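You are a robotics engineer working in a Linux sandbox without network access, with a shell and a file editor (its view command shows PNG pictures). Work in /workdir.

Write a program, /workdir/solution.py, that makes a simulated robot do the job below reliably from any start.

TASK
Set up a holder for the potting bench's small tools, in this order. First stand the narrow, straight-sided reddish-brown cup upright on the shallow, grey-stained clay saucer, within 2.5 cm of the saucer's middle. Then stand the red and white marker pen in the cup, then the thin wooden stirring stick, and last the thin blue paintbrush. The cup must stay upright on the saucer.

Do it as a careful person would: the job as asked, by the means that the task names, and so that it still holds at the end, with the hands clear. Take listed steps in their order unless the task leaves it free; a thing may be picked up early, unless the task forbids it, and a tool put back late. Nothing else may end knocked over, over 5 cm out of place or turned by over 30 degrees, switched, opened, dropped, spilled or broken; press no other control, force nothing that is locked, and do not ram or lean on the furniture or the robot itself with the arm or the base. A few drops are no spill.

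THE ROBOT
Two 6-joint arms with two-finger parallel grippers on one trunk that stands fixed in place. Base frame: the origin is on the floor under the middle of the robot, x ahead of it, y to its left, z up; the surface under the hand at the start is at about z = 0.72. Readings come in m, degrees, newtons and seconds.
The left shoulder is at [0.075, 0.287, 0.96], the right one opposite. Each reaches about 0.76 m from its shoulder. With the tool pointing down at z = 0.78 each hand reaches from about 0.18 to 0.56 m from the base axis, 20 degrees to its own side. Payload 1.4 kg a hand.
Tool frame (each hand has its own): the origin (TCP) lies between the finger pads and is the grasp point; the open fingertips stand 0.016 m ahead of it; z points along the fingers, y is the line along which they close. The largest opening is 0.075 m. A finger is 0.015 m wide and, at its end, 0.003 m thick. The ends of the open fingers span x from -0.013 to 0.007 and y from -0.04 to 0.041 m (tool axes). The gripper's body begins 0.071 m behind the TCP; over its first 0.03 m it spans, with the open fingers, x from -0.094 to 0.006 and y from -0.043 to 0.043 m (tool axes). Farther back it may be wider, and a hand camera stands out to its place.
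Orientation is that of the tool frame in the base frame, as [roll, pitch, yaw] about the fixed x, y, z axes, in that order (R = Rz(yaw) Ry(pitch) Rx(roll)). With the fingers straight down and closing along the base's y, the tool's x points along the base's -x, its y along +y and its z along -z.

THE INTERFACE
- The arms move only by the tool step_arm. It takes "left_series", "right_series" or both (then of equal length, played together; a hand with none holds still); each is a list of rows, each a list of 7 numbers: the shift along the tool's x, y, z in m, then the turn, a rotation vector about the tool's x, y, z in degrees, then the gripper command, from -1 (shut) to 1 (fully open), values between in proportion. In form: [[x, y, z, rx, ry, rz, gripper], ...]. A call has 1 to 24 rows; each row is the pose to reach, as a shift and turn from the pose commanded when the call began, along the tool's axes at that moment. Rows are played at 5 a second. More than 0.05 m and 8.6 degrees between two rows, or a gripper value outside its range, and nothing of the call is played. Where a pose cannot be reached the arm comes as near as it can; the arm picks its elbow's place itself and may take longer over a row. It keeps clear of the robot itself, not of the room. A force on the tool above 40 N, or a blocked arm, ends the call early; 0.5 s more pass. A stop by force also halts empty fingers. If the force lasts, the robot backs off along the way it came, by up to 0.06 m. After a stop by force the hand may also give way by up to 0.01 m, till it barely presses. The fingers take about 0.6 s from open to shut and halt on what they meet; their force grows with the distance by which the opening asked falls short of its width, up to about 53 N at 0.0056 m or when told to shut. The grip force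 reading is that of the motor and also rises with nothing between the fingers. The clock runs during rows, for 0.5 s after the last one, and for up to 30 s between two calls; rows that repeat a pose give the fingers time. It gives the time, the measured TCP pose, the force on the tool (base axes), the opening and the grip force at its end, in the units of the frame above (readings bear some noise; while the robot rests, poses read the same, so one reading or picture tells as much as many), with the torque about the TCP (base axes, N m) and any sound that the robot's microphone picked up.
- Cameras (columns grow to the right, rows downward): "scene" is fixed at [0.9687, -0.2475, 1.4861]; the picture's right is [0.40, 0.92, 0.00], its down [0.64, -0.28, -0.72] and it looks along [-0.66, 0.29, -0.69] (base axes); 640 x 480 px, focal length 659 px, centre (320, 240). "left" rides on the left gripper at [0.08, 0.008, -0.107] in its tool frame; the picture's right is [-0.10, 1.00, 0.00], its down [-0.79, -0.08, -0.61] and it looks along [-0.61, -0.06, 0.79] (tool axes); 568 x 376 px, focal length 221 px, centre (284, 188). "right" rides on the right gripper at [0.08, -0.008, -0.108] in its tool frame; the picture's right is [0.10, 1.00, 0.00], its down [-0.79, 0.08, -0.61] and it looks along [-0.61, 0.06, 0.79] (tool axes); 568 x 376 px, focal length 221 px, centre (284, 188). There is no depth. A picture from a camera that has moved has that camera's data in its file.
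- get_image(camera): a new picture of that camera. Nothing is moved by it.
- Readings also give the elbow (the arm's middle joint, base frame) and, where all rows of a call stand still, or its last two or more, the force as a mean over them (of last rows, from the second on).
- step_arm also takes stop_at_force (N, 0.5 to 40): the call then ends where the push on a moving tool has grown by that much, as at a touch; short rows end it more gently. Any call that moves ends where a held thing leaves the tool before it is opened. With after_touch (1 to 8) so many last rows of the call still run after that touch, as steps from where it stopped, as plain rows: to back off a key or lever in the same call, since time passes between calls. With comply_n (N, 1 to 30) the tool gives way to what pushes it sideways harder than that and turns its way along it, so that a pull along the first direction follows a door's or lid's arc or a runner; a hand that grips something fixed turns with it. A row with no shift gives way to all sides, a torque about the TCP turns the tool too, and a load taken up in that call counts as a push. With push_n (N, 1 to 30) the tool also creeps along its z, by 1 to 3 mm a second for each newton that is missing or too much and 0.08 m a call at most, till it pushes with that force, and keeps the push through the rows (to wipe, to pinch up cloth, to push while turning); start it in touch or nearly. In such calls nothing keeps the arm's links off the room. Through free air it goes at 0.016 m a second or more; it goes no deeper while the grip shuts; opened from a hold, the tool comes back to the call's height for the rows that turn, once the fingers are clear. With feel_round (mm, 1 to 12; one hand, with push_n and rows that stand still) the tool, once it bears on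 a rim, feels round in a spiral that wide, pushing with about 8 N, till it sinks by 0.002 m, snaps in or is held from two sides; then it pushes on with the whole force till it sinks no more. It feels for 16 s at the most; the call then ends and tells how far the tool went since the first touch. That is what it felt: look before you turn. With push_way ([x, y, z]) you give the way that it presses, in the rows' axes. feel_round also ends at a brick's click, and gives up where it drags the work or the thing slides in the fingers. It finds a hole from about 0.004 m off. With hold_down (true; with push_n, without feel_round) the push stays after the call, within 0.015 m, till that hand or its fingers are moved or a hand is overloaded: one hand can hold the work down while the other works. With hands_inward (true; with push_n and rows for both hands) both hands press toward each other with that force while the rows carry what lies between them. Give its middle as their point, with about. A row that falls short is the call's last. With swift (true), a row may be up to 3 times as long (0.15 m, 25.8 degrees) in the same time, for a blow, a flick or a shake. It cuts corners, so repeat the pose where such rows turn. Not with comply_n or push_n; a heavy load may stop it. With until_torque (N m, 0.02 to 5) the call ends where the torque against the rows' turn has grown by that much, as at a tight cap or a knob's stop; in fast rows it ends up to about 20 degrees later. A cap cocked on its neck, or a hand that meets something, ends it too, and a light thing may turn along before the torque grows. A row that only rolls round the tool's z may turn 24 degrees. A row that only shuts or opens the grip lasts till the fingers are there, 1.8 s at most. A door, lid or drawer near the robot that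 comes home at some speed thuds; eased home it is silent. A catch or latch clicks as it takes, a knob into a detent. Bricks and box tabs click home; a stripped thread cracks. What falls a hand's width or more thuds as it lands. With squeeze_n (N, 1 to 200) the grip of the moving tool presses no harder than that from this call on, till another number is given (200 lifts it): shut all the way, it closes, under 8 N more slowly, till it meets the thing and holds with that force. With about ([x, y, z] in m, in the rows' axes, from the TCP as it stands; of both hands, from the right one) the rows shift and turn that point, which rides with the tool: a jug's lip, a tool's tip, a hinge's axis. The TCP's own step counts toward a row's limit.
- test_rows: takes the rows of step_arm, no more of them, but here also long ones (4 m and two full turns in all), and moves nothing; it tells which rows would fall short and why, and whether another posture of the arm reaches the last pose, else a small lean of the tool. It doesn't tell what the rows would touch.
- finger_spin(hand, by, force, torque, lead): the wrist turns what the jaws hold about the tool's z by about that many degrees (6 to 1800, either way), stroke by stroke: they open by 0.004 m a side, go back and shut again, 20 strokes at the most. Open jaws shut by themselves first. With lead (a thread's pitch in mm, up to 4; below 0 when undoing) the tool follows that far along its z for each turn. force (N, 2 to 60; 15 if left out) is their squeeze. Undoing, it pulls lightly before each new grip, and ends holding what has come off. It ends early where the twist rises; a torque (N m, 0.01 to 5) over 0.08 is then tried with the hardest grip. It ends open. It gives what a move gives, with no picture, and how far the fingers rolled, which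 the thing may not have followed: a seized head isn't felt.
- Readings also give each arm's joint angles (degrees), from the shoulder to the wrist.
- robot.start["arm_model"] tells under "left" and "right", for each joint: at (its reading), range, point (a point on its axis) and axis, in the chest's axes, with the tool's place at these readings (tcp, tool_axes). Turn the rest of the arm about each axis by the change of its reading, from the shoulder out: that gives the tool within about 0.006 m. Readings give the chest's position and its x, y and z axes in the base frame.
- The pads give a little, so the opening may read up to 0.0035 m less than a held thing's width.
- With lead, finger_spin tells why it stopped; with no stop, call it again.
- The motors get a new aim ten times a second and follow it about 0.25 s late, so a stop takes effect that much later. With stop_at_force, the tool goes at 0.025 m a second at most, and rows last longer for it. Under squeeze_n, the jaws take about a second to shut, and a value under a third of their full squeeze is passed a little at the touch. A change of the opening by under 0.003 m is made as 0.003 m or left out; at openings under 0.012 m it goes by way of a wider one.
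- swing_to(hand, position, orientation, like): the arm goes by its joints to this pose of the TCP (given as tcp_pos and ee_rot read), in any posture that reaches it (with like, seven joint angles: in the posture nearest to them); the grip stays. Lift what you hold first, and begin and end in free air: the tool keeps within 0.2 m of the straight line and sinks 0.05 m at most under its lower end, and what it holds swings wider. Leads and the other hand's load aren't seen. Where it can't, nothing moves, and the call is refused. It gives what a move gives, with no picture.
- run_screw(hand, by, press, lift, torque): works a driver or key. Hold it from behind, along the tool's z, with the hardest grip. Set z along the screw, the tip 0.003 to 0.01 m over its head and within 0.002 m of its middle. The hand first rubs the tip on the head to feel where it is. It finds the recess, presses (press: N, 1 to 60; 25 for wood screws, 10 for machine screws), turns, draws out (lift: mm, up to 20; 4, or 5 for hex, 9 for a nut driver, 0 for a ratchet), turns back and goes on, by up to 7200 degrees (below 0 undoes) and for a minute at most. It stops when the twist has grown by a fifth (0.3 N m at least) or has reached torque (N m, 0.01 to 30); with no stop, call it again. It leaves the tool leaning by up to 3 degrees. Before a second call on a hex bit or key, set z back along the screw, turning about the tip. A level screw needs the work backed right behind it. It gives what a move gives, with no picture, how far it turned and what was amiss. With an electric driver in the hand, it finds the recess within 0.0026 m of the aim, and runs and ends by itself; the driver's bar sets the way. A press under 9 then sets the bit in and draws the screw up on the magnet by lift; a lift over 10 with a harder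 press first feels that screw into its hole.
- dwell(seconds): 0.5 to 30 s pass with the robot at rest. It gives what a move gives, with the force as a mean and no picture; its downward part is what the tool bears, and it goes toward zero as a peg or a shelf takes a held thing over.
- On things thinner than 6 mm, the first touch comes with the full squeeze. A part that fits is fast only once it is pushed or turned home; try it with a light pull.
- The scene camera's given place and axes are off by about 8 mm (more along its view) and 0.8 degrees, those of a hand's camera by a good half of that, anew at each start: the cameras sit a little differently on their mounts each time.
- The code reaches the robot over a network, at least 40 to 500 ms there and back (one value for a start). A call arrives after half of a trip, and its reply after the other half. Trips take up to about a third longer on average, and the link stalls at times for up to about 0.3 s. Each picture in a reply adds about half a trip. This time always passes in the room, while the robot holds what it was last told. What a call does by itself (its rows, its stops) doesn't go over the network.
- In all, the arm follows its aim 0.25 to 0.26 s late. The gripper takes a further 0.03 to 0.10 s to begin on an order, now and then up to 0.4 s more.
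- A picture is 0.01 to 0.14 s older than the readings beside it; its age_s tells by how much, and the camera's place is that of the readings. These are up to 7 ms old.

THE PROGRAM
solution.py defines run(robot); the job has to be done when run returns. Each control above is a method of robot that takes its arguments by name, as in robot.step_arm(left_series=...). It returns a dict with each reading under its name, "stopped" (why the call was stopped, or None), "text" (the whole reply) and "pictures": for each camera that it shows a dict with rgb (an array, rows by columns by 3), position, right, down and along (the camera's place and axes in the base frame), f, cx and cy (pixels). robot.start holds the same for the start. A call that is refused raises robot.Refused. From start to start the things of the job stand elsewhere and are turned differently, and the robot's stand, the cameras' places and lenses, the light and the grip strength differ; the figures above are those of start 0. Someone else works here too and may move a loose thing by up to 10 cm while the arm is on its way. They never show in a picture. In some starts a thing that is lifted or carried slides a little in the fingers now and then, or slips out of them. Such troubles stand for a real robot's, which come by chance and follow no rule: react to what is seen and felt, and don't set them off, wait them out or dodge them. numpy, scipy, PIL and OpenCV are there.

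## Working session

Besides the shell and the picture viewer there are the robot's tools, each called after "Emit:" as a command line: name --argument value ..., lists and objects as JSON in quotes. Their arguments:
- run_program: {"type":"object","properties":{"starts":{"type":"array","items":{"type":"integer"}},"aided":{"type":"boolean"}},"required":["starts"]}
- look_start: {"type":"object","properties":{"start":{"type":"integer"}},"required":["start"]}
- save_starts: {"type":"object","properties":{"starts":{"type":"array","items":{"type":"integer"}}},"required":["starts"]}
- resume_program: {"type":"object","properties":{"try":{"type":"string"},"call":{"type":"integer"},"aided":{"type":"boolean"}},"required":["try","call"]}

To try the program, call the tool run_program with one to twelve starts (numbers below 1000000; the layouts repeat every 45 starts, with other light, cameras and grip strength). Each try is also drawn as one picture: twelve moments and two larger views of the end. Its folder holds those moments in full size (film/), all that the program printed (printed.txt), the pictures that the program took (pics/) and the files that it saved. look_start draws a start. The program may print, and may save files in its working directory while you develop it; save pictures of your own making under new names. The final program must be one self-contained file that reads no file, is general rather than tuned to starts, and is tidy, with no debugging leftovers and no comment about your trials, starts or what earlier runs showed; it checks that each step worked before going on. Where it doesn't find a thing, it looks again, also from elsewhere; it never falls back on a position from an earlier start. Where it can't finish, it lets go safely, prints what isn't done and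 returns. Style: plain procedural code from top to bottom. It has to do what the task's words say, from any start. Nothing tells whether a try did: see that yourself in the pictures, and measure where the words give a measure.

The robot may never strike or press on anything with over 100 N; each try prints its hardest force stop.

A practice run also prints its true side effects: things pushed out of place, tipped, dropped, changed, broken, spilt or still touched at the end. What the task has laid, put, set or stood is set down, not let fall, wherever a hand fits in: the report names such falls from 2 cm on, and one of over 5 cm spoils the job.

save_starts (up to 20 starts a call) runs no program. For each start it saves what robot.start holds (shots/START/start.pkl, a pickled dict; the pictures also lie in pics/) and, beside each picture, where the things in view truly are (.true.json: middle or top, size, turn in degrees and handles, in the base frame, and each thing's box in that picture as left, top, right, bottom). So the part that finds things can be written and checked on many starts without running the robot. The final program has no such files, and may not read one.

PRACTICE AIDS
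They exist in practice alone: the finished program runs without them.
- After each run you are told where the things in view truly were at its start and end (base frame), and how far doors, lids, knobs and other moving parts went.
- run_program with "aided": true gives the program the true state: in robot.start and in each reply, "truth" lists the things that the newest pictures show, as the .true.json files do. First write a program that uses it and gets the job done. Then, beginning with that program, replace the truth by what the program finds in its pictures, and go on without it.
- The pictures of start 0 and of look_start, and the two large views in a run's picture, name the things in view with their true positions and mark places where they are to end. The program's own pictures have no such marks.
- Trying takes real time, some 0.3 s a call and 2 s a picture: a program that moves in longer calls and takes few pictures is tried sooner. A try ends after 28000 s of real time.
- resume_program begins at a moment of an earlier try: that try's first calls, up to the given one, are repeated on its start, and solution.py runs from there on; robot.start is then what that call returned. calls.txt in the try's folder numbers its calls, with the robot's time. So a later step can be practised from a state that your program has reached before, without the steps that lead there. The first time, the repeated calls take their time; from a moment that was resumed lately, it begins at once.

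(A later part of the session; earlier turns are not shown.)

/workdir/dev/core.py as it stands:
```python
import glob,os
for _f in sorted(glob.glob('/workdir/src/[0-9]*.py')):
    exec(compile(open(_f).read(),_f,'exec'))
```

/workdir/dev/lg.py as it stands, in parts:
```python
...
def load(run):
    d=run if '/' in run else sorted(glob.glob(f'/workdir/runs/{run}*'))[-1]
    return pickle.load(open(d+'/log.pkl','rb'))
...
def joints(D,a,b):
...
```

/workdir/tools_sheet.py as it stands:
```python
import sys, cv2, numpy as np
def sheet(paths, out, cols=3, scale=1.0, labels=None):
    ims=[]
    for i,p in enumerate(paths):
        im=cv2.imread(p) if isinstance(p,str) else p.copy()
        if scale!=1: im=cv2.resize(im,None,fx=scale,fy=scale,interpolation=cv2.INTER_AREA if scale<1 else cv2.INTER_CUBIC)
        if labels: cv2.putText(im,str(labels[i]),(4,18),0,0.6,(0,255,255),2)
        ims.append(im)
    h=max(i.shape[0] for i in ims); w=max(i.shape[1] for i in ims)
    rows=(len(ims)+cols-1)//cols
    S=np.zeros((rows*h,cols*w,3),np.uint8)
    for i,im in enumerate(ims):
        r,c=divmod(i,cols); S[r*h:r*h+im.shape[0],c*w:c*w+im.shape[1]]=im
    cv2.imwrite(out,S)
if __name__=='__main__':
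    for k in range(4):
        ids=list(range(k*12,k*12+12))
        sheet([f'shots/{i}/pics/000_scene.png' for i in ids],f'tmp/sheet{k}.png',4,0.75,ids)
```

```bash
cd /workdir; cat runs/006_start0/printed.txt | cut -c1-200
```

```text
   [3] t=6 at left [ 290.  300. 1000.] q[  0   0 100  80   0   0] err[-1.7  1.4 -0.1] 0.4deg F[ 2.7 -0.2  1.5] w74.9 3.8s
   [4] t=10 at right [ 290. -300. 1000.] q[  0   1 100  80   0   0] err[ 0.5  0.7 -1.2] 0.4deg F[ 3.5 -0.9  0.9] w74.9 4.0s
   [6] t=13 at left [ 300.  220. 1000.] q[-18   6  94  81   0  -3] err[-0.3  0.2 -0.3] 0.7deg F[-2.2  2.4 -1.5] w74.9 3.0s
   [7] view left exact=True n=267 [22.5 -6.7  0.7] [-0.1 -1.5 -1.2] news [22.5 -6.7  0.7]
   [8] t=18 at left [400. 200. 970.] q[-16  -7 118  36   0  -2] err[ 0.2 -0.8  1.1] 0.4deg F[ 2.1 -1.5  1. ] w74.9 4.2s
   [9] view left exact=True n=383 [14.4 -7.   9.4] [ 0.2 -1.7 -0.9] news [-4.7 -1.4  3.1]
   [11] t=27 at left [380. 100. 960.] q[-39  11  99  57   2  66] err[-1.3 -0.1  0.4] 0.3deg F[-1.8  2.7 -2.2] w74.9 8.9s
   [12] view left exact=True n=133 [ 5.8 -9.2  4.1] [-0.4 -1.5 -0.5] news [-7.7  3.4  0.5]
   [15] t=41 at left [380. 100. 960.] q[-25  10 100  57  -2 -71] err[-1.  -0.1 -1. ] 0.3deg F[-1.7  1.6 -1.2] w74.9 13.4s
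   [16] view left exact=True n=201 [17.  -1.3  4. ] [ 0.4 -2.  -0.9] news [3.4 7.4 0.5]
   lens [-6.  -3.9 -3.4]
   [17] t=46 at left [ 290.  300. 1000.] q[  1  -2 104  81  -1   0] err[-2.5  0.8 -0.6] 0.3deg F[ 2.4 -0.3  0.8] w74.9 4.4s
   [18] t=48 at right [ 300. -220. 1000.] q[18  6 94 80  0  3] err[-0.4 -1.9 -0.9] 0.6deg F[-2.8 -2.  -2.9] w74.9 2.8s
   [19] view right exact=True n=240 [ 9.9 -2.8  3.4] [-3.5 -0.3  2.3] news [ 9.9 -2.8  3.4]
   [20] t=53 at right [ 400. -200.  970.] q[ 15  -6 117  34   3   2] err[-1.5 -1.5  1.3] 0.2deg F[2.7 1.3 1.4] w74.9 4.0s
   [21] view right exact=True n=374 [ 8.1  1.  -1.7] [-4.5  0.2  0.5] news [ 1.1  3.1 -4. ]
   [23] t=62 at right [ 380. -100.  960.] q[ 38  11  98  55   1 -65] err[ 0.4  0.2 -0.2] 0.3deg F[-2.3 -2.6 -1.8] w74.9 8.8s
   [24] view right exact=True n=340 [10.  -1.   3.9] [-4.9 -1.1  1.7] news [ 2.4 -3.6  2.4]
   [27] t=76 at right [ 380. -100.  960.] q[ 24  10 100  55   5  72] err[-1.  -0.6 -0.2] 0.3deg F[ 1.6  1.4 -0.4] w74.9 13.2s
   [28] view right exact=True n=343 [10.6 -2.6 -1.3] [-4.7 -0.7  1.7] news [ 4.9 -2.3  3.1]
   lens [-2.2  1.4 -3.1]
   [29] t=81 at right [ 290. -300. 1000.] q[ -1  -2 103  78   4   1] err[1.2 0.3 0.8] 0.3deg F[3.  1.2 1.5] w74.9 4.4s
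   scene [-11.2 -12.5  -8.1] [0.61, 0.16, -0.12]
   [7] view left exact=True n=257 [ 4.5 -6.5 -2.6] [ 0.  -2.  -0.7] news [ 4.5 -6.5 -2.6]
   [9] view left exact=True n=387 [ 2.  -7.5  2.1] [ 0.1 -1.7 -0.7] news [-2.  -0.2  0.1]
   [12] view left exact=True n=168 [ 1.6 -8.6  1.5] [-0.5 -1.5 -0.6] news [0.6 0.4 0.3]
   [16] view left exact=True n=581 [ 1.6 -6.9  0.2] [ 0.2 -1.7 -0.9] news [-0.2  0.8 -0.2]
   [19] view right exact=True n=376 [ 1.9 -7.9 -0.9] [-3.5  0.1  2.7] news [ 1.9 -7.9 -0.9]
   [21] view right exact=True n=635 [-0.  -5.6 -5.3] [-4.4  0.4  0.7] news [-1.2  1.5 -1.8]
   [24] view right exact=True n=584 [ 4.6 -7.1 -1.1] [-4.5 -0.9  1.7] news [ 1.6 -2.7  0.1]
   [28] view right exact=True n=532 [ 0.3 -6.7 -7.4] [-4.5 -0.7  1.9] news [ 0.7 -0.5 -0.1]
   [29] fit saucer standing q0.83 tot5.47 c[546.4  48.  730. ] az0 el90 err[ 0.4 -6.   0. ] tilt 0/0 0.7s
   [29] fit cup standing q0.71 tot3.55 c[ 540.2 -205.   760. ] az0 el90 err[ 0.2 -6.   0. ] tilt 0/0 0.7s
   [29] fit cup lying q0.43 tot1.31 c[ 552.  -201.9  750. ] az-179 el0 err[ 12.   -2.9 -10. ] tilt 90/0 1.5s
   [29] fit marker lying q0.78 tot5.17 c[ 398.4 -112.   729. ] az81 el0 err[ 2.4 -5.   0. ] tilt 90/0 1.0s
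   [29] fit stick lying q0.63 tot3.61 c[581.1 163.7 724. ] az135 el0 err[ 2.1 -6.3  0. ] tilt 90/90 1.0s
   [29] fit brush lying q0.83 tot3.19 c[265.3 -23.4 724.5] az25 el0 err[ 1.3 -4.4 -0.5] tilt 90/0 1.1s
   [30] fit cup standing q0.50 tot0.50 c[ 539.2 -204.3  760. ] az0 el90 err[-0.8 -5.3  0. ] tilt 0/0 0.0s
PLAN cup right side1 flipFalse v-0.01 s60 tilt48 spin-49 goal135[0. 0. 0. 0.] 2.0s
   [31] t=100 at right [ 539.2 -204.3  840. ] q[ 19  41  83  37 -34  65] err[-1.1  0.7  3.1] 0.4deg F[-4.8 -2.1  0.8] w74.9 6.6s
   [32] view right exact=True n=334 [-1.4 -5.4  0.5] [-4.7  1.4  1.3] news [1.8 0.6 2.7]
   [33] fit cup standing q0.47 tot0.91 c[ 540.3 -205.   760. ] az0 el90 err[ 0.3 -6.   0. ] tilt 0/0 0.1s
   [34] t=104 at right [ 540.3 -205.   840. ] q[ 19  41  84  35 -35  65] err[1.  0.3 0.2] 0.5deg F[1.4 2.  2.1] w74.9 2.2s
   [35] t=107 at right [ 540.3 -205.   792. ] q[ 19  46  87  27 -35  65] err[0.8 0.9 1.1] 0.3deg F[-0.6 -0.5  1.6] w74.9 3.2s
   [36] t=110 at right [ 540.3 -205.   780. ] q[ 19  48  88  25 -35  65] err[-1.8 -0.  -2.9] 0.4deg F[-1.5 -0.8  1.2] w74.9 2.8s
   [37] grip right 0 -> 58.4 21.8N
   [38] t=116 at right [ 540.3 -205.   840. ] q[ 19  42  85  35 -34  65] err[ -7.   -1.3 -12.6] 1.8deg F[ 0.  -0.8 -4.6] w58.4 6.0s
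   goal 135[0. 0. 0. 0.] 0.6s
   [41] t=131 at right [546.2  47.7 821.4] q[34 53 70 14 11 -7] err[-0.2 -0.5  0.7] 0.5deg F[-8.1 -4.9 -1.1] w58.4 25.5s
   [43] t=141 at left [ 598.1  107.8 1007.9] q[-12  31  75  30 -39  83] err[ 0.6 -0.3  1.1] 0.3deg F[-4.4  1.4  0.1] w74.9 16.8s
   [45] view left exact=True n=628 [-1.  -7.4  1.9] [ 0.3 -1.4 -0.1] news [-1.7  3.  -1.7]
   [46] view right exact=True n=196 [ 4.  -7.6 -9.2] [-4.6 -0.8 -0.1] news [ 2.1 -2.5 -0.6]
   [46] fit cup held q0.34 tot0.63 c[549.4  43.4 803.4] az114 el89 err[ 3.4 -6.6 -0.6] tilt 1/1 0.2s
   load moved 2.6 foot[38.  -2.2 43.6] axis[-66.    1.2 -75.1]
   [46] fit saucer standing q0.55 tot0.99 c[547.3  48.3 730. ] az0 el90 err[ 1.3 -5.7  0. ] tilt 0/0 0.1s
   goal -220[0. 0. 0. 0.] 0.6s
   [48] t=149 at right [546.   49.1 822.9] q[33 54 69 16 15 -9] err[-0.2  0.8  1. ] 0.1deg F[-1.1 -0.5 -3.7] w58.4 9.8s
   [49] t=153 at right [546.   49.1 782.9] q[33 57 71 10 15 -9] err[-2.2 -1.1  0.5] 0.4deg F[0.3 0.  0.4] w58.4 7.1s
   [50] grip right 75 -> 74.9 0.3N
   [51] t=158 at right [546.   49.1 842.9] q[33 52 66 18 15 -9] err[6.6 3.7 7.6] 1.9deg F[-1.   0.  -2.6] w74.9 3.8s
   [53] view left exact=True n=652 [-0.9 -7.4  1.9] [ 0.3 -1.4 -0.1] news [-0.   0.  -0.1]
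   [53] fit cup standing q0.38 tot0.39 c[540.7  50.5 765. ] az0 el90 err[ 1.7 -5.5  0. ] tilt 0/0 0.1s
   [53] fit cup standing q0.38 tot0.41 c[540.7  50.5 765. ] az0 el90 err[ 1.7 -5.5  0. ] tilt 0/0 0.2s
   [53] fit cup lying q0.25 tot0.25 c[ 906.9 -681.   750. ] az91 el0 err[ 367.9 -737.   -15. ] tilt 90/0 0.4s
   [55] t=170 at left [ 290.  300. 1000.] q[ 1  1 99 82 -1  0] err[-0.4 -0.4  2.4] 0.2deg F[ 3.3 -1.2  1.8] w74.9 12.1s
   [57] t=179 at right [ 290. -300. 1000.] q[ -1  -1 100  79   3   2] err[-1.6  0.2  0.3] 0.1deg F[2.8 0.5 2.1] w74.9 9.3s
   [58] fit marker lying q0.73 tot0.73 c[ 398.  -112.8  729. ] az82 el0 err[ 2.  -5.8  0. ] tilt 90/0 0.1s
PLAN marker right side1 flipFalse v0.05 s124 tilt5 spin-0 goal96[-5.1  3.9  3.2 -3. ] 4.7s
   [60] t=192 at right [406.4 -56.3 785.4] q[ 40  53  72  57   0 -39] err[-0.  -0.9  1.5] 0.2deg F[-4.  -3.4 -0.2] w39.9 12.6s
   [61] view right exact=True n=212 [ 7.7 -7.3  0.9] [-3.9 -0.8  2.7] news [3.7 0.6 1.8]
   [62] fit marker lying q0.74 tot1.20 c[ 398.4 -111.4  729. ] az81 el0 err[ 2.4 -4.4  0. ] tilt 90/0 0.1s
   [63] t=195 at right [407.2 -55.  785.4] q[ 40  54  72  57   0 -38] err[ 0.6  1.7 -0.5] 0.4deg F[-0.3 -1.7  1. ] w39.9 2.0s
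   [65] t=200 at right [407.2 -55.  747.4] q[ 40  57  74  50   0 -38] err[ 0.5 -0.4 -1.4] 0.5deg F[ 3.4  3.8 -1. ] w39.9 4.6s
   [66] t=202 at right [407.2 -55.  734.4] q[ 40  59  73  49   0 -38] err[2.1 2.3 3.1] 0.5deg F[-6.3 -5.6  2.1] w39.9 2.6s
   [67] grip right 0 -> 16.1 18.1N
   [68] t=208 at right [407.2 -55.  785.4] q[ 40  54  71  56   0 -38] err[ 4.9  3.9 -0.4] 1.0deg F[ 4.7  4.2 -2.1] w16.1 5.6s
   goal 96[-4.9  4.2  3.3 -3. ] 0.6s
   [71] t=225 at right [552.6  32.8 954.2] q[ 42  34 101 -34 -33  16] err[-1.4  1.2  0. ] 0.2deg F[ 4.3  4.4 -1.8] w16.1 28.5s
   [73] t=233 at left [ 626.4  155.1 1019.6] q[-11  38  57  41 -21  56] err[ 1.6 -0.6  2.5] 0.6deg F[-8.9  1.5 -3.5] w74.9 12.2s
   [75] view left exact=True n=497 [ 0.4 -7.7  1.5] [ 0.2 -1.4 -0.2] news [-0.6  1.3 -1.7]
   [76] view right exact=False n=0
   [76] fit marker held q0.70 tot1.28 c[552.3  43.  887. ] az-39 el81 err[ 2.3 -8.  -3. ] tilt 9/85 0.1s
   load moved 7.5 foot[133.9   1.8  19.9] axis[-99.7  -0.1  -8. ]
   [76] fit cup standing q0.41 tot0.53 c[540.9  50.9 765. ] az0 el90 err[ 1.9 -5.1  0. ] tilt 0/0 0.1s
   goal 95[-4.7  4.3  3.1 -3. ] 0.5s
   [80] t=243 at right [551.2  30.4 961.4] q[ 42  33 102 -34 -33  16] err[-1.1 -1.1 -5.7] 0.9deg F[-2.9 -3.8  0.3] w16.1 11.4s
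   [82] t=251 at right [541.3  39.7 866.4] q[ 44  46 105 -50 -34  16] err[-1.1 -0.3 -2.7] 0.9deg F[ 0.  -0.3  2.5] w16.1 11.1s
   [83] grip right 40 -> 40.3 0.0N
   [84] t=257 at right [472.7  32.7 893.5] q[ 50  34 120 -51 -40  18] err[-0.9  0.1 -3. ] 0.5deg F[ 2.5  1.9 -3.3] w40.3 3.7s
   [86] view left exact=True n=494 [-0.2 -8.1  2.1] [ 0.3 -1.4 -0.1] news [-0.6 -0.3  0.5]
   [86] fit cup standing q0.40 tot0.53 c[540.5  50.1 765. ] az0 el90 err[ 1.5 -5.9  0. ] tilt 0/0 0.1s
   [86] fit marker in cup q0.68 tot1.14 c[553.   40.4 796.7] az-30 el75 err[ 2.  -8.6  0.7] tilt 15/79 0.1s
   [88] t=267 at left [ 290.  300. 1000.] q[ 1  1 99 82 -1  1] err[-0.2 -0.6  0.9] 0.5deg F[ 3.6 -0.1  1.7] w74.9 8.0s
   [90] t=275 at right [ 290. -300. 1000.] q[ -1   0 100  80   4   2] err[-0.4  0.3  2.7] 0.3deg F[ 0.7  0.2 -0.8] w40.3 7.4s
   [91] grip right 75 -> 74.9 0.0N
   [92] fit stick lying q0.55 tot0.55 c[581.2 163.5 724. ] az135 el0 err[ 2.2 -6.5  0. ] tilt 90/90 0.1s
PLAN stick left side-1 flipFalse v-0.94 s161 tilt33 spin-1 goal179[ 2.8 14.8  2.4  7.4] 3.6s
   [93] t=286 at left [526.3 218.3 785.4] q[ -5  40  98  15 -20  35] err[2.  0.3 2.3] 0.4deg F[-5.7  0.1  1.9] w31.1 7.7s
   [94] view left exact=True n=220 [ 2.4 -6.3  2.5] [ 0.5 -1.6 -0.3] news [0.2 0.8 1.3]
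   [95] fit stick lying q0.66 tot1.27 c[581.6 163.2 724. ] az135 el0 err[ 2.6 -6.8  0. ] tilt 90/90 0.1s
   [99] t=295 at left [526.9 218.1 785.4] q[ -5  41  98  15 -20  35] err[-0.6 -0.9 -0.6] 0.3deg F[-1.3  0.  -1.3] w31.1 6.7s
   [100] t=298 at left [526.9 218.1 747.4] q[ -5  46  99   9 -20  35] err[0.8 0.1 0.9] 0.3deg F[-0.2 -0.5  1.7] w31.1 2.8s
   [101] t=300 at left [526.9 218.1 734.4] q[ -5  47 100   7 -20  35] err[-0.2  0.1  2.1] 0.3deg F[-1.  -0.4  3.3] w31.1 2.4s
   [102] grip left 0 -> 6.6 38.8N
   [103] t=306 at left [526.9 218.1 785.4] q[ -5  41  99  14 -20  35] err[-1.3 -0.  -3.8] 0.3deg F[-0.6  0.6 -2.1] w6.6 5.3s
   goal 178[ 0.5 15.4  1.2  5.8] 0.3s
   [108] t=329 at left [543.8  44.  995.2] q[ -11   55   41   75  -50 -104] err[-0.5  0.3  0.7] 0.4deg F[3.1 0.9 0.4] w6.6 40.1s
   [110] t=339 at right [442.4  14.2 827.6] q[ 42  29 123 -24   9 -72] err[-0.8  2.2  1.4] 0.4deg F[ 0.  -0.8  2.1] w74.9 15.0s
   [112] view right exact=True n=71 [ 6.7 -6.8 -7.7] [-4.7 -1.3 -0.7] news [ 2.1 -1.1 -1.9]
   [113] view left exact=True n=689 [-1.4 -5.6 -5.1] [ 0.5 -1.7 -0.5] news [-0.5  2.9 -4.4]
   [113] fit stick held q0.59 tot1.30 c[542.1  44.6 908.5] az-84 el82 err[ 1.1 -5.4 -7.5] tilt 8/7 0.2s
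   load moved 5.2 foot[-138.6    1.8  103.9] axis[ 84.4  -1.2 -53.7]
   [113] fit cup standing q0.32 tot0.44 c[541.6  50.4 765. ] az0 el90 err[ 2.6 -5.6  0. ] tilt 0/0 0.1s
   [113] fit cup standing q0.32 tot0.44 c[541.6  50.4 765. ] az0 el90 err[ 2.6 -5.6  0. ] tilt 0/0 0.3s
   [113] fit cup lying q0.17 tot0.23 c[567.6 106.9 750. ] az66 el0 err[ 28.6  50.9 -15. ] tilt 90/0 0.5s
   [113] fit marker in cup q0.63 tot1.09 c[552.   40.3 795.7] az-26 el76 err[ 1.  -8.7 -0.3] tilt 14/79 0.1s
   goal -183[-1.4 14.3 -3.8  5.2] 0.3s
   [115] t=347 at left [ 532.    45.5 1000. ] q[ -11   51   49   70  -50 -103] err[ 0.5 -0.7  0.2] 0.1deg F[ 0.3 -0.4 -1.4] w6.6 10.9s
   [117] view right exact=True n=75 [ 6.6 -6.8 -7.5] [-4.7 -1.4 -0.7] news [ 0.1 -0.   0.3]
   [118] view left exact=True n=679 [-1.2 -5.9 -5.4] [ 0.5 -1.6 -0.5] news [ 0.1 -0.  -0.9]
   [118] fit stick held q0.62 tot1.38 c[535.8  40.9 917.5] az-105 el83 err[ 1.8 -5.1 -6.5] tilt 7/7 0.1s
   load moved 1.2 foot[-137.5    1.8  103.6] axis[ 84.2  -1.5 -53.9]
   [118] fit cup standing q0.32 tot0.45 c[541.4  50.3 765. ] az0 el90 err[ 2.4 -5.7  0. ] tilt 0/0 0.1s
   [118] fit cup standing q0.28 tot0.45 c[540.8  50.6 765. ] az0 el90 err[ 1.8 -5.4  0. ] tilt 0/0 0.2s
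   [118] fit cup lying q0.22 tot0.41 c[610.4 208.6 750. ] az-97 el0 err[ 71.4 152.6 -15. ] tilt 90/0 0.5s
   [118] fit marker in cup q0.61 tot1.08 c[552.7  41.1 795.7] az-32 el76 err[ 1.7 -7.9 -0.3] tilt 14/79 0.1s
   goal -185[-1.  15.6 -7.1  6.8] 0.3s
   [119] t=354 at left [518.9  47.8 998.5] q[-11  47  56  67 -50 -99] err[-0.3 -0.4 -0.5] 0.5deg F[6.4 0.5 0.6] w6.6 6.2s
   [121] view right exact=True n=76 [ 6.7 -6.9 -7.6] [-4.7 -1.3 -0.7] news [ 0.1 -0.1  0.1]
   [122] view left exact=True n=662 [-0.7 -5.8 -4.9] [ 0.5 -1.6 -0.5] news [ 0.6  0.2 -0.1]
   [122] fit stick held q0.61 tot1.42 c[525.9  44.  916.6] az-122 el81 err[ 1.9 -6.  -5.4] tilt 9/8 0.2s
   load moved 0.6 foot[-137.     1.5  103.2] axis[ 84.6  -1.5 -53.3]
   [122] fit cup standing q0.30 tot0.56 c[540.7  49.  765. ] az0 el90 err[ 1.7 -7.   0. ] tilt 0/0 0.1s
   [122] fit cup standing q0.30 tot0.56 c[540.7  49.  765. ] az0 el90 err[ 1.7 -7.   0. ] tilt 0/0 0.3s
   [122] fit cup lying q0.15 tot0.28 c[601.3 175.9 750. ] az-129 el0 err[ 62.3 119.9 -15. ] tilt 90/0 0.6s
   [122] fit marker in cup q0.50 tot0.97 c[553.2  41.5 795.7] az-38 el77 err[ 2.2 -7.5 -0.3] tilt 13/79 0.1s
   goal 177[-5.8 15.8 -5.8  5.2] 0.3s
   [123] t=361 at left [534.5  41.5 998.3] q[ -11   54   42   75  -50 -103] err[ 0.1 -0.8  0.7] 0.2deg F[-5.2  0.9 -1.6] w6.6 6.8s
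   [125] view right exact=True n=76 [ 6.6 -6.8 -7.6] [-4.7 -1.4 -0.7] news [-0.  0.  0.]
   [126] view left exact=True n=679 [-1.  -5.6 -4.6] [ 0.5 -1.7 -0.5] news [0.2 0.1 0.5]
   [126] fit stick held q0.64 tot1.46 c[535.7  37.9 918.2] az-94 el82 err[ 1.7 -5.1 -5.8] tilt 8/7 0.2s
   load moved 0.5 foot[-136.8    1.2  103. ] axis[ 84.5  -1.2 -53.4]
   [126] fit cup standing q0.31 tot0.44 c[542.1  50.6 765. ] az0 el90 err[ 3.1 -5.4  0. ] tilt 0/0 0.1s
   [126] fit cup standing q0.31 tot0.44 c[542.1  50.7 765. ] az0 el90 err[ 3.1 -5.3  0. ] tilt 0/0 0.2s
   [126] fit cup lying q0.20 tot0.38 c[610.6 208.3 750. ] az-98 el0 err[ 71.6 152.3 -15. ] tilt 90/0 0.5s
   [126] fit marker in cup q0.57 tot1.05 c[554.4  43.1 795.8] az-51 el76 err[ 3.4 -5.9 -0.2] tilt 14/79 0.1s
   goal 178[-12.7   9.2  -8.8   0.4] 0.3s
   [128] t=369 at left [542.8  42.6 997.9] q[ -11   57   37   77  -51 -106] err[ 1.2 -0.2 -0.7] 0.2deg F[-0.7 -0.1  0.4] w6.6 8.3s
   [130] t=376 at left [537.8  53.8 902.9] q[ -10   56   61   56  -51 -104] err[-0.3  0.5  3.4] 0.5deg F[-1.3 -0.9  1.2] w6.6 11.5s
   [131] grip left 30 -> 29.7 0.1N
   [132] t=382 at left [541.4 108.2 961.8] q[ -3  57  46  79 -52 -93] err[ 1.1  0.7 -1. ] 0.6deg F[-6.7 -1.3  0.1] w29.7 3.7s
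   [134] view right exact=True n=73 [ 6.7 -6.9 -7.6] [-4.7 -1.3 -0.7] news [ 0.2 -0.   0. ]
   [134] fit cup standing q0.30 tot0.38 c[541.5  50.4 765. ] az0 el90 err[ 2.5 -5.6  0. ] tilt 0/0 0.1s
   [134] fit cup standing q0.31 tot0.38 c[541.4  50.4 765. ] az0 el90 err[ 2.4 -5.6  0. ] tilt 0/0 0.2s
   [134] fit cup lying q0.27 tot0.31 c[460.4 496.3 750. ] az154 el0 err[-78.6 440.3 -15. ] tilt 90/0 0.4s
   [134] fit marker in cup q0.43 tot0.82 c[552.7  43.8 796.4] az-47 el74 err[ 0.7 -5.2 -0.6] tilt 16/81 0.1s
   [134] fit stick in cup q0.71 tot1.23 c[546.8  28.5 809.7] az111 el-62 err[ 2.8 -4.5 -0.3] tilt 28/28 0.1s
   [136] t=395 at right [ 290. -300. 1000.] q[ -1   0 100  79   3   2] err[-1.3 -0.1  0.4] 0.1deg F[ 0.2  0.7 -2.5] w74.9 10.1s
   [139] t=407 at left [ 290.  300. 1000.] q[ 1  1 98 82 -1  0] err[ 0.5 -1.7  1.5] 0.3deg F[ 2.3 -0.4  0.4] w29.7 12.4s
   [140] grip left 75 -> 74.9 0.1N
   [141] fit brush lying q0.76 tot0.76 c[264.  -24.1 724.5] az25 el0 err[ 0.  -5.1 -0.5] tilt 90/0 0.1s
PLAN brush left side1 flipFalse v-0.85 s135 tilt21 spin-0 goal86[-14.6  -7.5 -13.5  -4.8] 3.2s
   [143] t=420 at left [288.2 -12.6 785.8] q[-39  49  87  54 -19 -64] err[ 2.1 -0.6 -0.6] 0.4deg F[-1.6  2.8  2.7] w31.1 8.3s
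   [144] view left exact=True n=166 [ 2.6 -5.3 -4.8] [-0.4 -2.3 -0.8] news [ 4.   0.3 -1.3]
   [145] fit brush lying q0.70 tot1.18 c[265.5 -23.5 724.5] az25 el0 err[ 1.5 -4.5 -0.5] tilt 90/0 0.1s
   [149] t=428 at left [289.8 -12.2 785.8] q[-39  49  88  55 -20 -63] err[-0.6  2.5 -2.2] 0.4deg F[-5.   1.8  0.2] w31.1 6.2s
   [151] t=433 at left [289.8 -12.2 747.8] q[-39  54  88  49 -20 -63] err[ 0.9  0.1 -1.2] 0.2deg F[-0.5  0.   0.4] w31.1 3.8s
   [152] t=435 at left [289.8 -12.2 734.8] q[-39  55  88  48 -20 -64] err[-0.9  0.7  1.1] 0.5deg F[-1.3  1.1  1.8] w31.1 1.9s
   [153] grip left 0 -> 8.4 34.2N
   [154] t=441 at left [289.8 -12.2 785.8] q[-39  49  88  54 -20 -63] err[ 1.1 -0.8 -1.4] 0.6deg F[ 0.8 -0.7 -1.7] w8.4 4.5s
   goal 86[-14.6  -7.5 -13.5  -4.9] 0.5s
   [157] t=458 at left [518.5  51.8 965.4] q[-35  19 112 -14  28 -14] err[0.5 1.3 0.3] 0.3deg F[ 1.6 -2.  -1.1] w8.4 25.2s
   [158] t=463 at right [534.6 -62.5 838.1] q[13 47 85 16 36 52] err[-0.5 -0.8 -1.4] 0.6deg F[-6.5 -2.3  0.8] w74.9 8.8s
   [160] view right exact=True n=156 [  3.5  -2.5 -12.5] [-4.2 -0.7 -0.1] news [1.8 0.2 0.8]
   [161] view left exact=True n=65 [-3.1 -6.5  3.6] [-0.2 -1.3 -0.7] news [-1.2  1.1 -1.5]
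   [161] fit brush held q0.59 tot1.25 c[529.3  51.2 940. ] az120 el88 err[ 2.3 -4.8 -1. ] tilt 2/89 0.2s
   load moved 4.5 foot[121.9  -1.   63.5] axis[-92.2   0.4 -38.6]
   [161] fit cup standing q0.31 tot0.36 c[541.6  50.4 765. ] az0 el90 err[ 2.6 -5.6  0. ] tilt 0/0 0.1s
   [161] fit cup standing q0.31 tot0.36 c[540.9  49.3 765. ] az0 el90 err[ 1.9 -6.7  0. ] tilt 0/0 0.3s
   [161] fit cup lying q0.21 tot0.27 c[586.  167.4 750. ] az-56 el0 err[ 47.  111.4 -15. ] tilt 90/0 0.5s
   [161] fit marker in cup q0.57 tot1.12 c[554.5  43.  796.2] az-52 el78 err[ 2.5 -6.  -0.8] tilt 12/81 0.1s
   [161] fit stick in cup q0.66 tot1.68 c[543.8  26.8 809.8] az-59 el62 err[-0.2 -6.2 -0.2] tilt 28/28 0.1s
   goal 85[-7.6 13.  -6.8  2.8] 0.5s
   [162] t=471 at left [525.   33.6 963. ] q[-38  24 101  -5  33  -9] err[-0.3  1.2  0.4] 0.4deg F[-2.   3.2  0.8] w8.4 7.4s
   [164] view right exact=True n=158 [  3.5  -2.5 -12.5] [-4.2 -0.7 -0.1] news [-0.   0.1  0. ]
   [165] view left exact=True n=148 [-1.6 -6.   4.3] [-0.2 -1.2 -0.4] news [1.6 1.9 0.5]
   [165] fit brush held q0.73 tot1.53 c[536.9  39.5 934.3] az-80 el82 err[ 1.9 -5.5 -4.7] tilt 8/87 0.2s
   load moved 4.8 foot[126.5  -0.3  64.8] axis[-92.5   0.  -38.1]
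   [165] fit cup standing q0.32 tot0.38 c[541.9  50.3 765. ] az0 el90 err[ 2.9 -5.7  0. ] tilt 0/0 0.1s
   [165] fit cup standing q0.31 tot0.38 c[541.9  50.3 765. ] az0 el90 err[ 2.9 -5.7  0. ] tilt 0/0 0.3s
   [165] fit cup lying q0.23 tot0.23 c[607.1 171.1 750. ] az-120 el0 err[ 68.1 115.1 -15. ] tilt 90/0 0.5s
   [165] fit marker in cup q0.56 tot1.21 c[553.6  40.4 796.2] az-29 el79 err[ 1.6 -8.6 -0.8] tilt 11/81 0.1s
   [165] fit stick in cup q0.68 tot1.69 c[543.6  26.6 809.8] az121 el-62 err[-0.4 -6.4 -0.2] tilt 28/28 0.1s
   goal 84[-1.3 14.3 -4.   6. ] 0.5s
   [167] t=479 at left [520.4  39.8 967.4] q[-38  21 107 -12  32  -7] err[-0.8  0.2  0. ] 0.3deg F[ 1.1  0.1 -0.9] w8.4 8.3s
   [169] t=487 at left [523.8  50.4 872.4] q[-37  33 116 -33  31  -7] err[ 0.5 -1.2  3. ] 0.4deg F[-0.9  0.3  2.7] w8.4 11.7s
   [170] grip left 30 -> 30.4 0.0N
   [171] t=493 at left [458.5  54.1 912.3] q[-42  18 127 -27  36 -10] err[ 2.2 -1.9  2.5] 0.8deg F[ 2.8 -1.8 -1.8] w30.4 5.1s
   [173] view right exact=True n=151 [  3.5  -2.5 -12.5] [-4.2 -0.7 -0.1] news [ 0.1  0.  -0. ]
   [173] fit cup standing q0.25 tot0.31 c[541.4  50.4 765. ] az0 el90 err[ 2.4 -5.6  0. ] tilt 0/0 0.1s
   [173] fit cup standing q0.25 tot0.31 c[541.3  50.5 765. ] az0 el90 err[ 2.3 -5.5  0. ] tilt 0/0 0.2s
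   [173] fit cup lying q0.21 tot0.24 c[587.3 168.3 750. ] az-53 el0 err[ 48.3 112.3 -15. ] tilt 90/0 0.3s
   [173] fit marker in cup q0.61 tot1.03 c[553.4  39.9 796.3] az-27 el79 err[ 2.4 -9.1 -0.7] tilt 11/81 0.1s
   [173] fit stick in cup q0.66 tot1.30 c[543.5  26.4 809.9] az-58 el62 err[-0.5 -6.6 -0.1] tilt 28/28 0.1s
   [173] fit brush in cup q0.76 tot1.16 c[506.8  51.4 829.5] az-167 el62 err[ 1.8 -5.6  1.5] tilt 28/116 0.1s
   [174] t=501 at right [ 290. -300. 1000.] q[ -1  -1 100  79   3   2] err[ 0.1 -0.1  1.1] 0.5deg F[3.5 0.3 1.4] w74.9 5.6s
   [177] t=512 at left [ 290.  300. 1000.] q[ 1  1 99 82 -1  0] err[ 0.2 -0.4  0.7] 0.4deg F[-0.7 -1.1 -2.1] w30.4 11.8s
   [178] grip left 75 -> 74.9 0.1N
END calls 178 sim 514s real 719s
```

View /workdir/runs/006_start0/film.png

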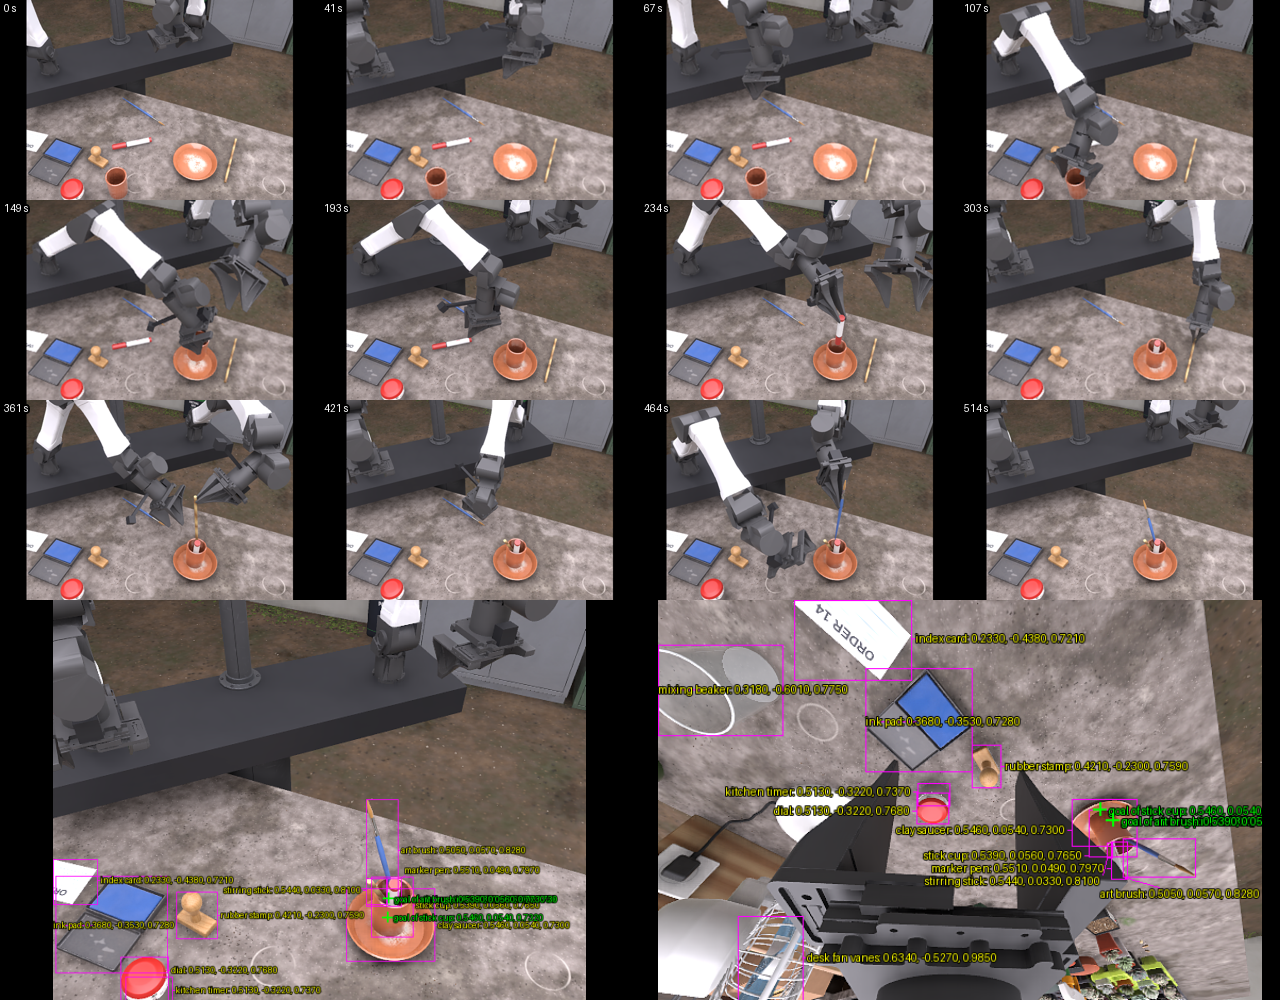

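```bash
cd /workdir; python3 - <<'E'
import sys; sys.path.insert(0,'dev')
from lg import *
D=load('006')
joints(D,62,84)
joints(D,95,102)
joints(D,144,153)
E
```

```text
63 r 4 daim [ 0.29  0.4   0.09 -0.17  0.64  1.04] dq [ 0.36  0.74 -0.49  0.    0.33  0.46] lag [ 0.32  0.77 -0.36 -0.02  0.23  0.59]
64 r 10 daim [-0.09  3.75  2.8  -5.76 -0.49  0.26] dq [ 0.04  3.88  1.97 -5.31 -0.27  0.56] lag [ 0.18  0.65  0.47 -0.47  0.01  0.29]
65 r 4 daim [-0.42 -1.43  0.04 -0.45  0.09 -0.58] dq [-0.22 -0.22  0.52 -1.16  0.03 -0.04] lag [-0.02 -0.56 -0.02  0.24  0.07 -0.24]
66 r 7 daim [ 0.08  2.87 -1.24 -1.04  0.06 -0.26] dq [ 0.17  1.5  -0.86 -0.77 -0.02 -0.23] lag [-0.1   0.81 -0.39 -0.02  0.15 -0.27]
67 r 3 daim [0. 0. 0. 0. 0. 0.] dq [-0.13  0.57 -0.87  0.54  0.31 -0.13] lag [ 0.03  0.24  0.48 -0.56 -0.16 -0.14]
68 r 12 daim [ 0.07 -6.86 -1.63  7.2  -0.05  0.09] dq [-0.02 -5.63 -1.17  6.02 -0.03 -0.13] lag [ 0.11 -0.99  0.01  0.61 -0.18  0.08]
69 r 17 daim [  1.65  -9.68  11.44 -29.1  -10.53  19.02] dq [  1.49  -9.95  11.75 -28.61 -10.21  18.76] lag [ 0.27 -0.72 -0.3   0.12 -0.51  0.34]
70 r 21 daim [  1.23  -8.84   2.71 -32.58 -10.95  14.86] dq [  1.22  -8.41   1.82 -31.57 -10.99  14.76] lag [ 0.28 -1.15  0.59 -0.9  -0.46  0.44]
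71 r 16 daim [ -1.13  -1.39  16.05 -29.24 -11.05  21.17] dq [ -0.57  -1.38  16.19 -29.53 -11.33  20.99] lag [-0.27 -1.16  0.46 -0.61 -0.18  0.63]
72 l 16 daim [ -6.83  19.75 -21.39 -22.11 -11.04  29.02] dq [ -6.33  18.68 -20.5  -21.48 -10.18  28.26] lag [-0.19  0.57 -0.53 -0.44 -0.42  0.51]
73 l 16 daim [ -6.02  18.34 -21.14 -19.36  -9.71  27.01] dq [ -5.97  18.41 -21.49 -19.58 -10.02  27.16] lag [-0.24  0.5  -0.18 -0.22 -0.11  0.36]
77 r 5 daim [-0.18 -1.02  0.56 -0.32 -0.27 -1.17] dq [-0.21 -1.3   0.55 -0.11 -0.33 -0.41] lag [-0.25 -0.86  0.44 -0.81 -0.1  -0.13]
78 r 4 daim [ 0.02  1.8  -0.01 -0.2   0.07  0.12] dq [-0.02  0.21  0.25 -0.84 -0.04 -0.19] lag [-0.21  0.73  0.18 -0.17  0.01  0.18]
79 r 4 daim [ 0.04  0.08 -0.43  1.42  0.11  0.76] dq [-0.04 -0.    0.04  1.04  0.22  0.69] lag [-0.13  0.81 -0.28  0.22 -0.1   0.25]
80 r 4 daim [ 0.08  0.09 -0.3  -0.78 -0.11 -0.76] dq [ 0.17  0.46 -0.11 -0.17 -0.5  -0.47] lag [-0.23  0.44 -0.47 -0.39  0.29 -0.04]
81 r 15 daim [ 1.32  6.04  3.52 -8.6  -1.03  0.56] dq [ 0.95  5.75  2.48 -7.6  -0.67  0.3 ] lag [ 0.14  0.73  0.57 -1.39 -0.08  0.22]
82 r 15 daim [ 0.82  6.84  0.78 -7.87 -0.64  0.27] dq [ 0.7   6.83  0.94 -8.13 -0.44  0.09] lag [ 0.25  0.74  0.42 -1.13 -0.28  0.4 ]
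83 r 3 daim [0. 0. 0. 0. 0. 0.] dq [-0.01  0.32  0.28 -1.07  0.06  0.08] lag [ 0.26  0.42  0.14 -0.06 -0.34  0.32]
84 r 16 daim [  6.1  -13.73  14.77  -0.77  -5.95   1.85] dq [  6.11 -12.25  14.55  -0.87  -5.99   1.95] lag [ 0.25 -1.07  0.36  0.04 -0.3   0.21]
96 l 4 daim [-0.07  0.45  0.04  0.1  -0.33  0.  ] dq [-0.06  0.23  0.2  -0.5  -0.08  0.01] lag [-0.23  0.84 -0.02  0.23 -0.56  0.21]
97 l 4 daim [ 0.    0.22 -0.16  0.64 -0.26  0.09] dq [-0.03  0.39 -0.01  0.69 -0.23  0.01] lag [-0.21  0.67 -0.17  0.17 -0.59  0.29]
98 l 4 daim [ 0.03 -1.26 -0.15 -0.81 -0.02  0.08] dq [-0.05 -0.05  0.01 -0.46 -0.37  0.05] lag [-0.13 -0.54 -0.34 -0.17 -0.24  0.32]
99 l 4 daim [ 0.07 -0.13 -0.16  0.55  0.78  0.03] dq [ 0.01 -0.01 -0.29  0.44  0.15  0.15] lag [-0.07 -0.66 -0.21 -0.07  0.4   0.21]
100 l 10 daim [ 0.06  6.35  1.6  -6.7   0.21 -0.79] dq [ 0.09  5.07  0.92 -6.19  0.26 -0.42] lag [-0.1   0.62  0.47 -0.57  0.35 -0.16]
101 l 8 daim [-0.03  1.86  0.51 -2.44 -0.05  0.65] dq [-0.11  1.5   0.55 -2.09  0.22  0.32] lag [-0.02  0.98  0.43 -0.92  0.08  0.18]
102 l 3 daim [0. 0. 0. 0. 0. 0.] dq [ 0.02 -0.01  0.19 -0.13 -0.59 -0.13] lag [-0.04  0.98  0.24 -0.79  0.67  0.31]
146 l 5 daim [-0.16  0.11 -0.08  1.07 -0.51  1.38] dq [-0.15  0.54 -0.19  0.55 -0.58  0.55] lag [-0.22  0.22 -0.09  0.46 -0.62  0.39]
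147 l 4 daim [-0.01 -1.31  0.1   0.47  0.07 -0.1 ] dq [-0.06  0.03 -0.28  1.21 -0.    0.1 ] lag [-0.17 -1.12  0.3  -0.28 -0.55  0.18]
148 l 4 daim [ 0.04 -0.53  0.54 -0.53  0.08 -0.84] dq [-0.09 -0.8   0.49 -0.51 -0.06 -0.56] lag [-0.03 -0.86  0.35 -0.3  -0.41 -0.09]
149 l 4 daim [ 0.48  1.77 -0.1  -0.23  0.99  0.84] dq [ 0.29  0.46  0.16 -0.27  0.3   0.66] lag [ 0.15  0.45  0.09 -0.26  0.28  0.08]
150 l 10 daim [-0.52  4.76  0.68 -5.64 -1.03 -0.48] dq [-0.31  4.77  0.46 -5.07 -0.26 -0.13] lag [-0.05  0.44  0.31 -0.83 -0.48 -0.27]
151 l 4 daim [ 0.37 -0.01 -0.04 -0.57  0.9  -0.17] dq [ 0.19  0.15 -0.15 -0.73  0.33 -0.18] lag [ 0.13  0.28  0.41 -0.67  0.09 -0.27]
152 l 7 daim [-0.02  1.85  0.03 -1.63 -0.75  0.  ] dq [ 0.09  1.5   0.26 -1.45 -0.42 -0.17] lag [ 0.03  0.62  0.18 -0.85 -0.24 -0.09]
153 l 3 daim [0. 0. 0. 0. 0. 0.] dq [-0.08 -0.06  0.   -0.23 -0.13 -0.08] lag [ 0.11  0.67  0.18 -0.63 -0.11 -0.01]
```

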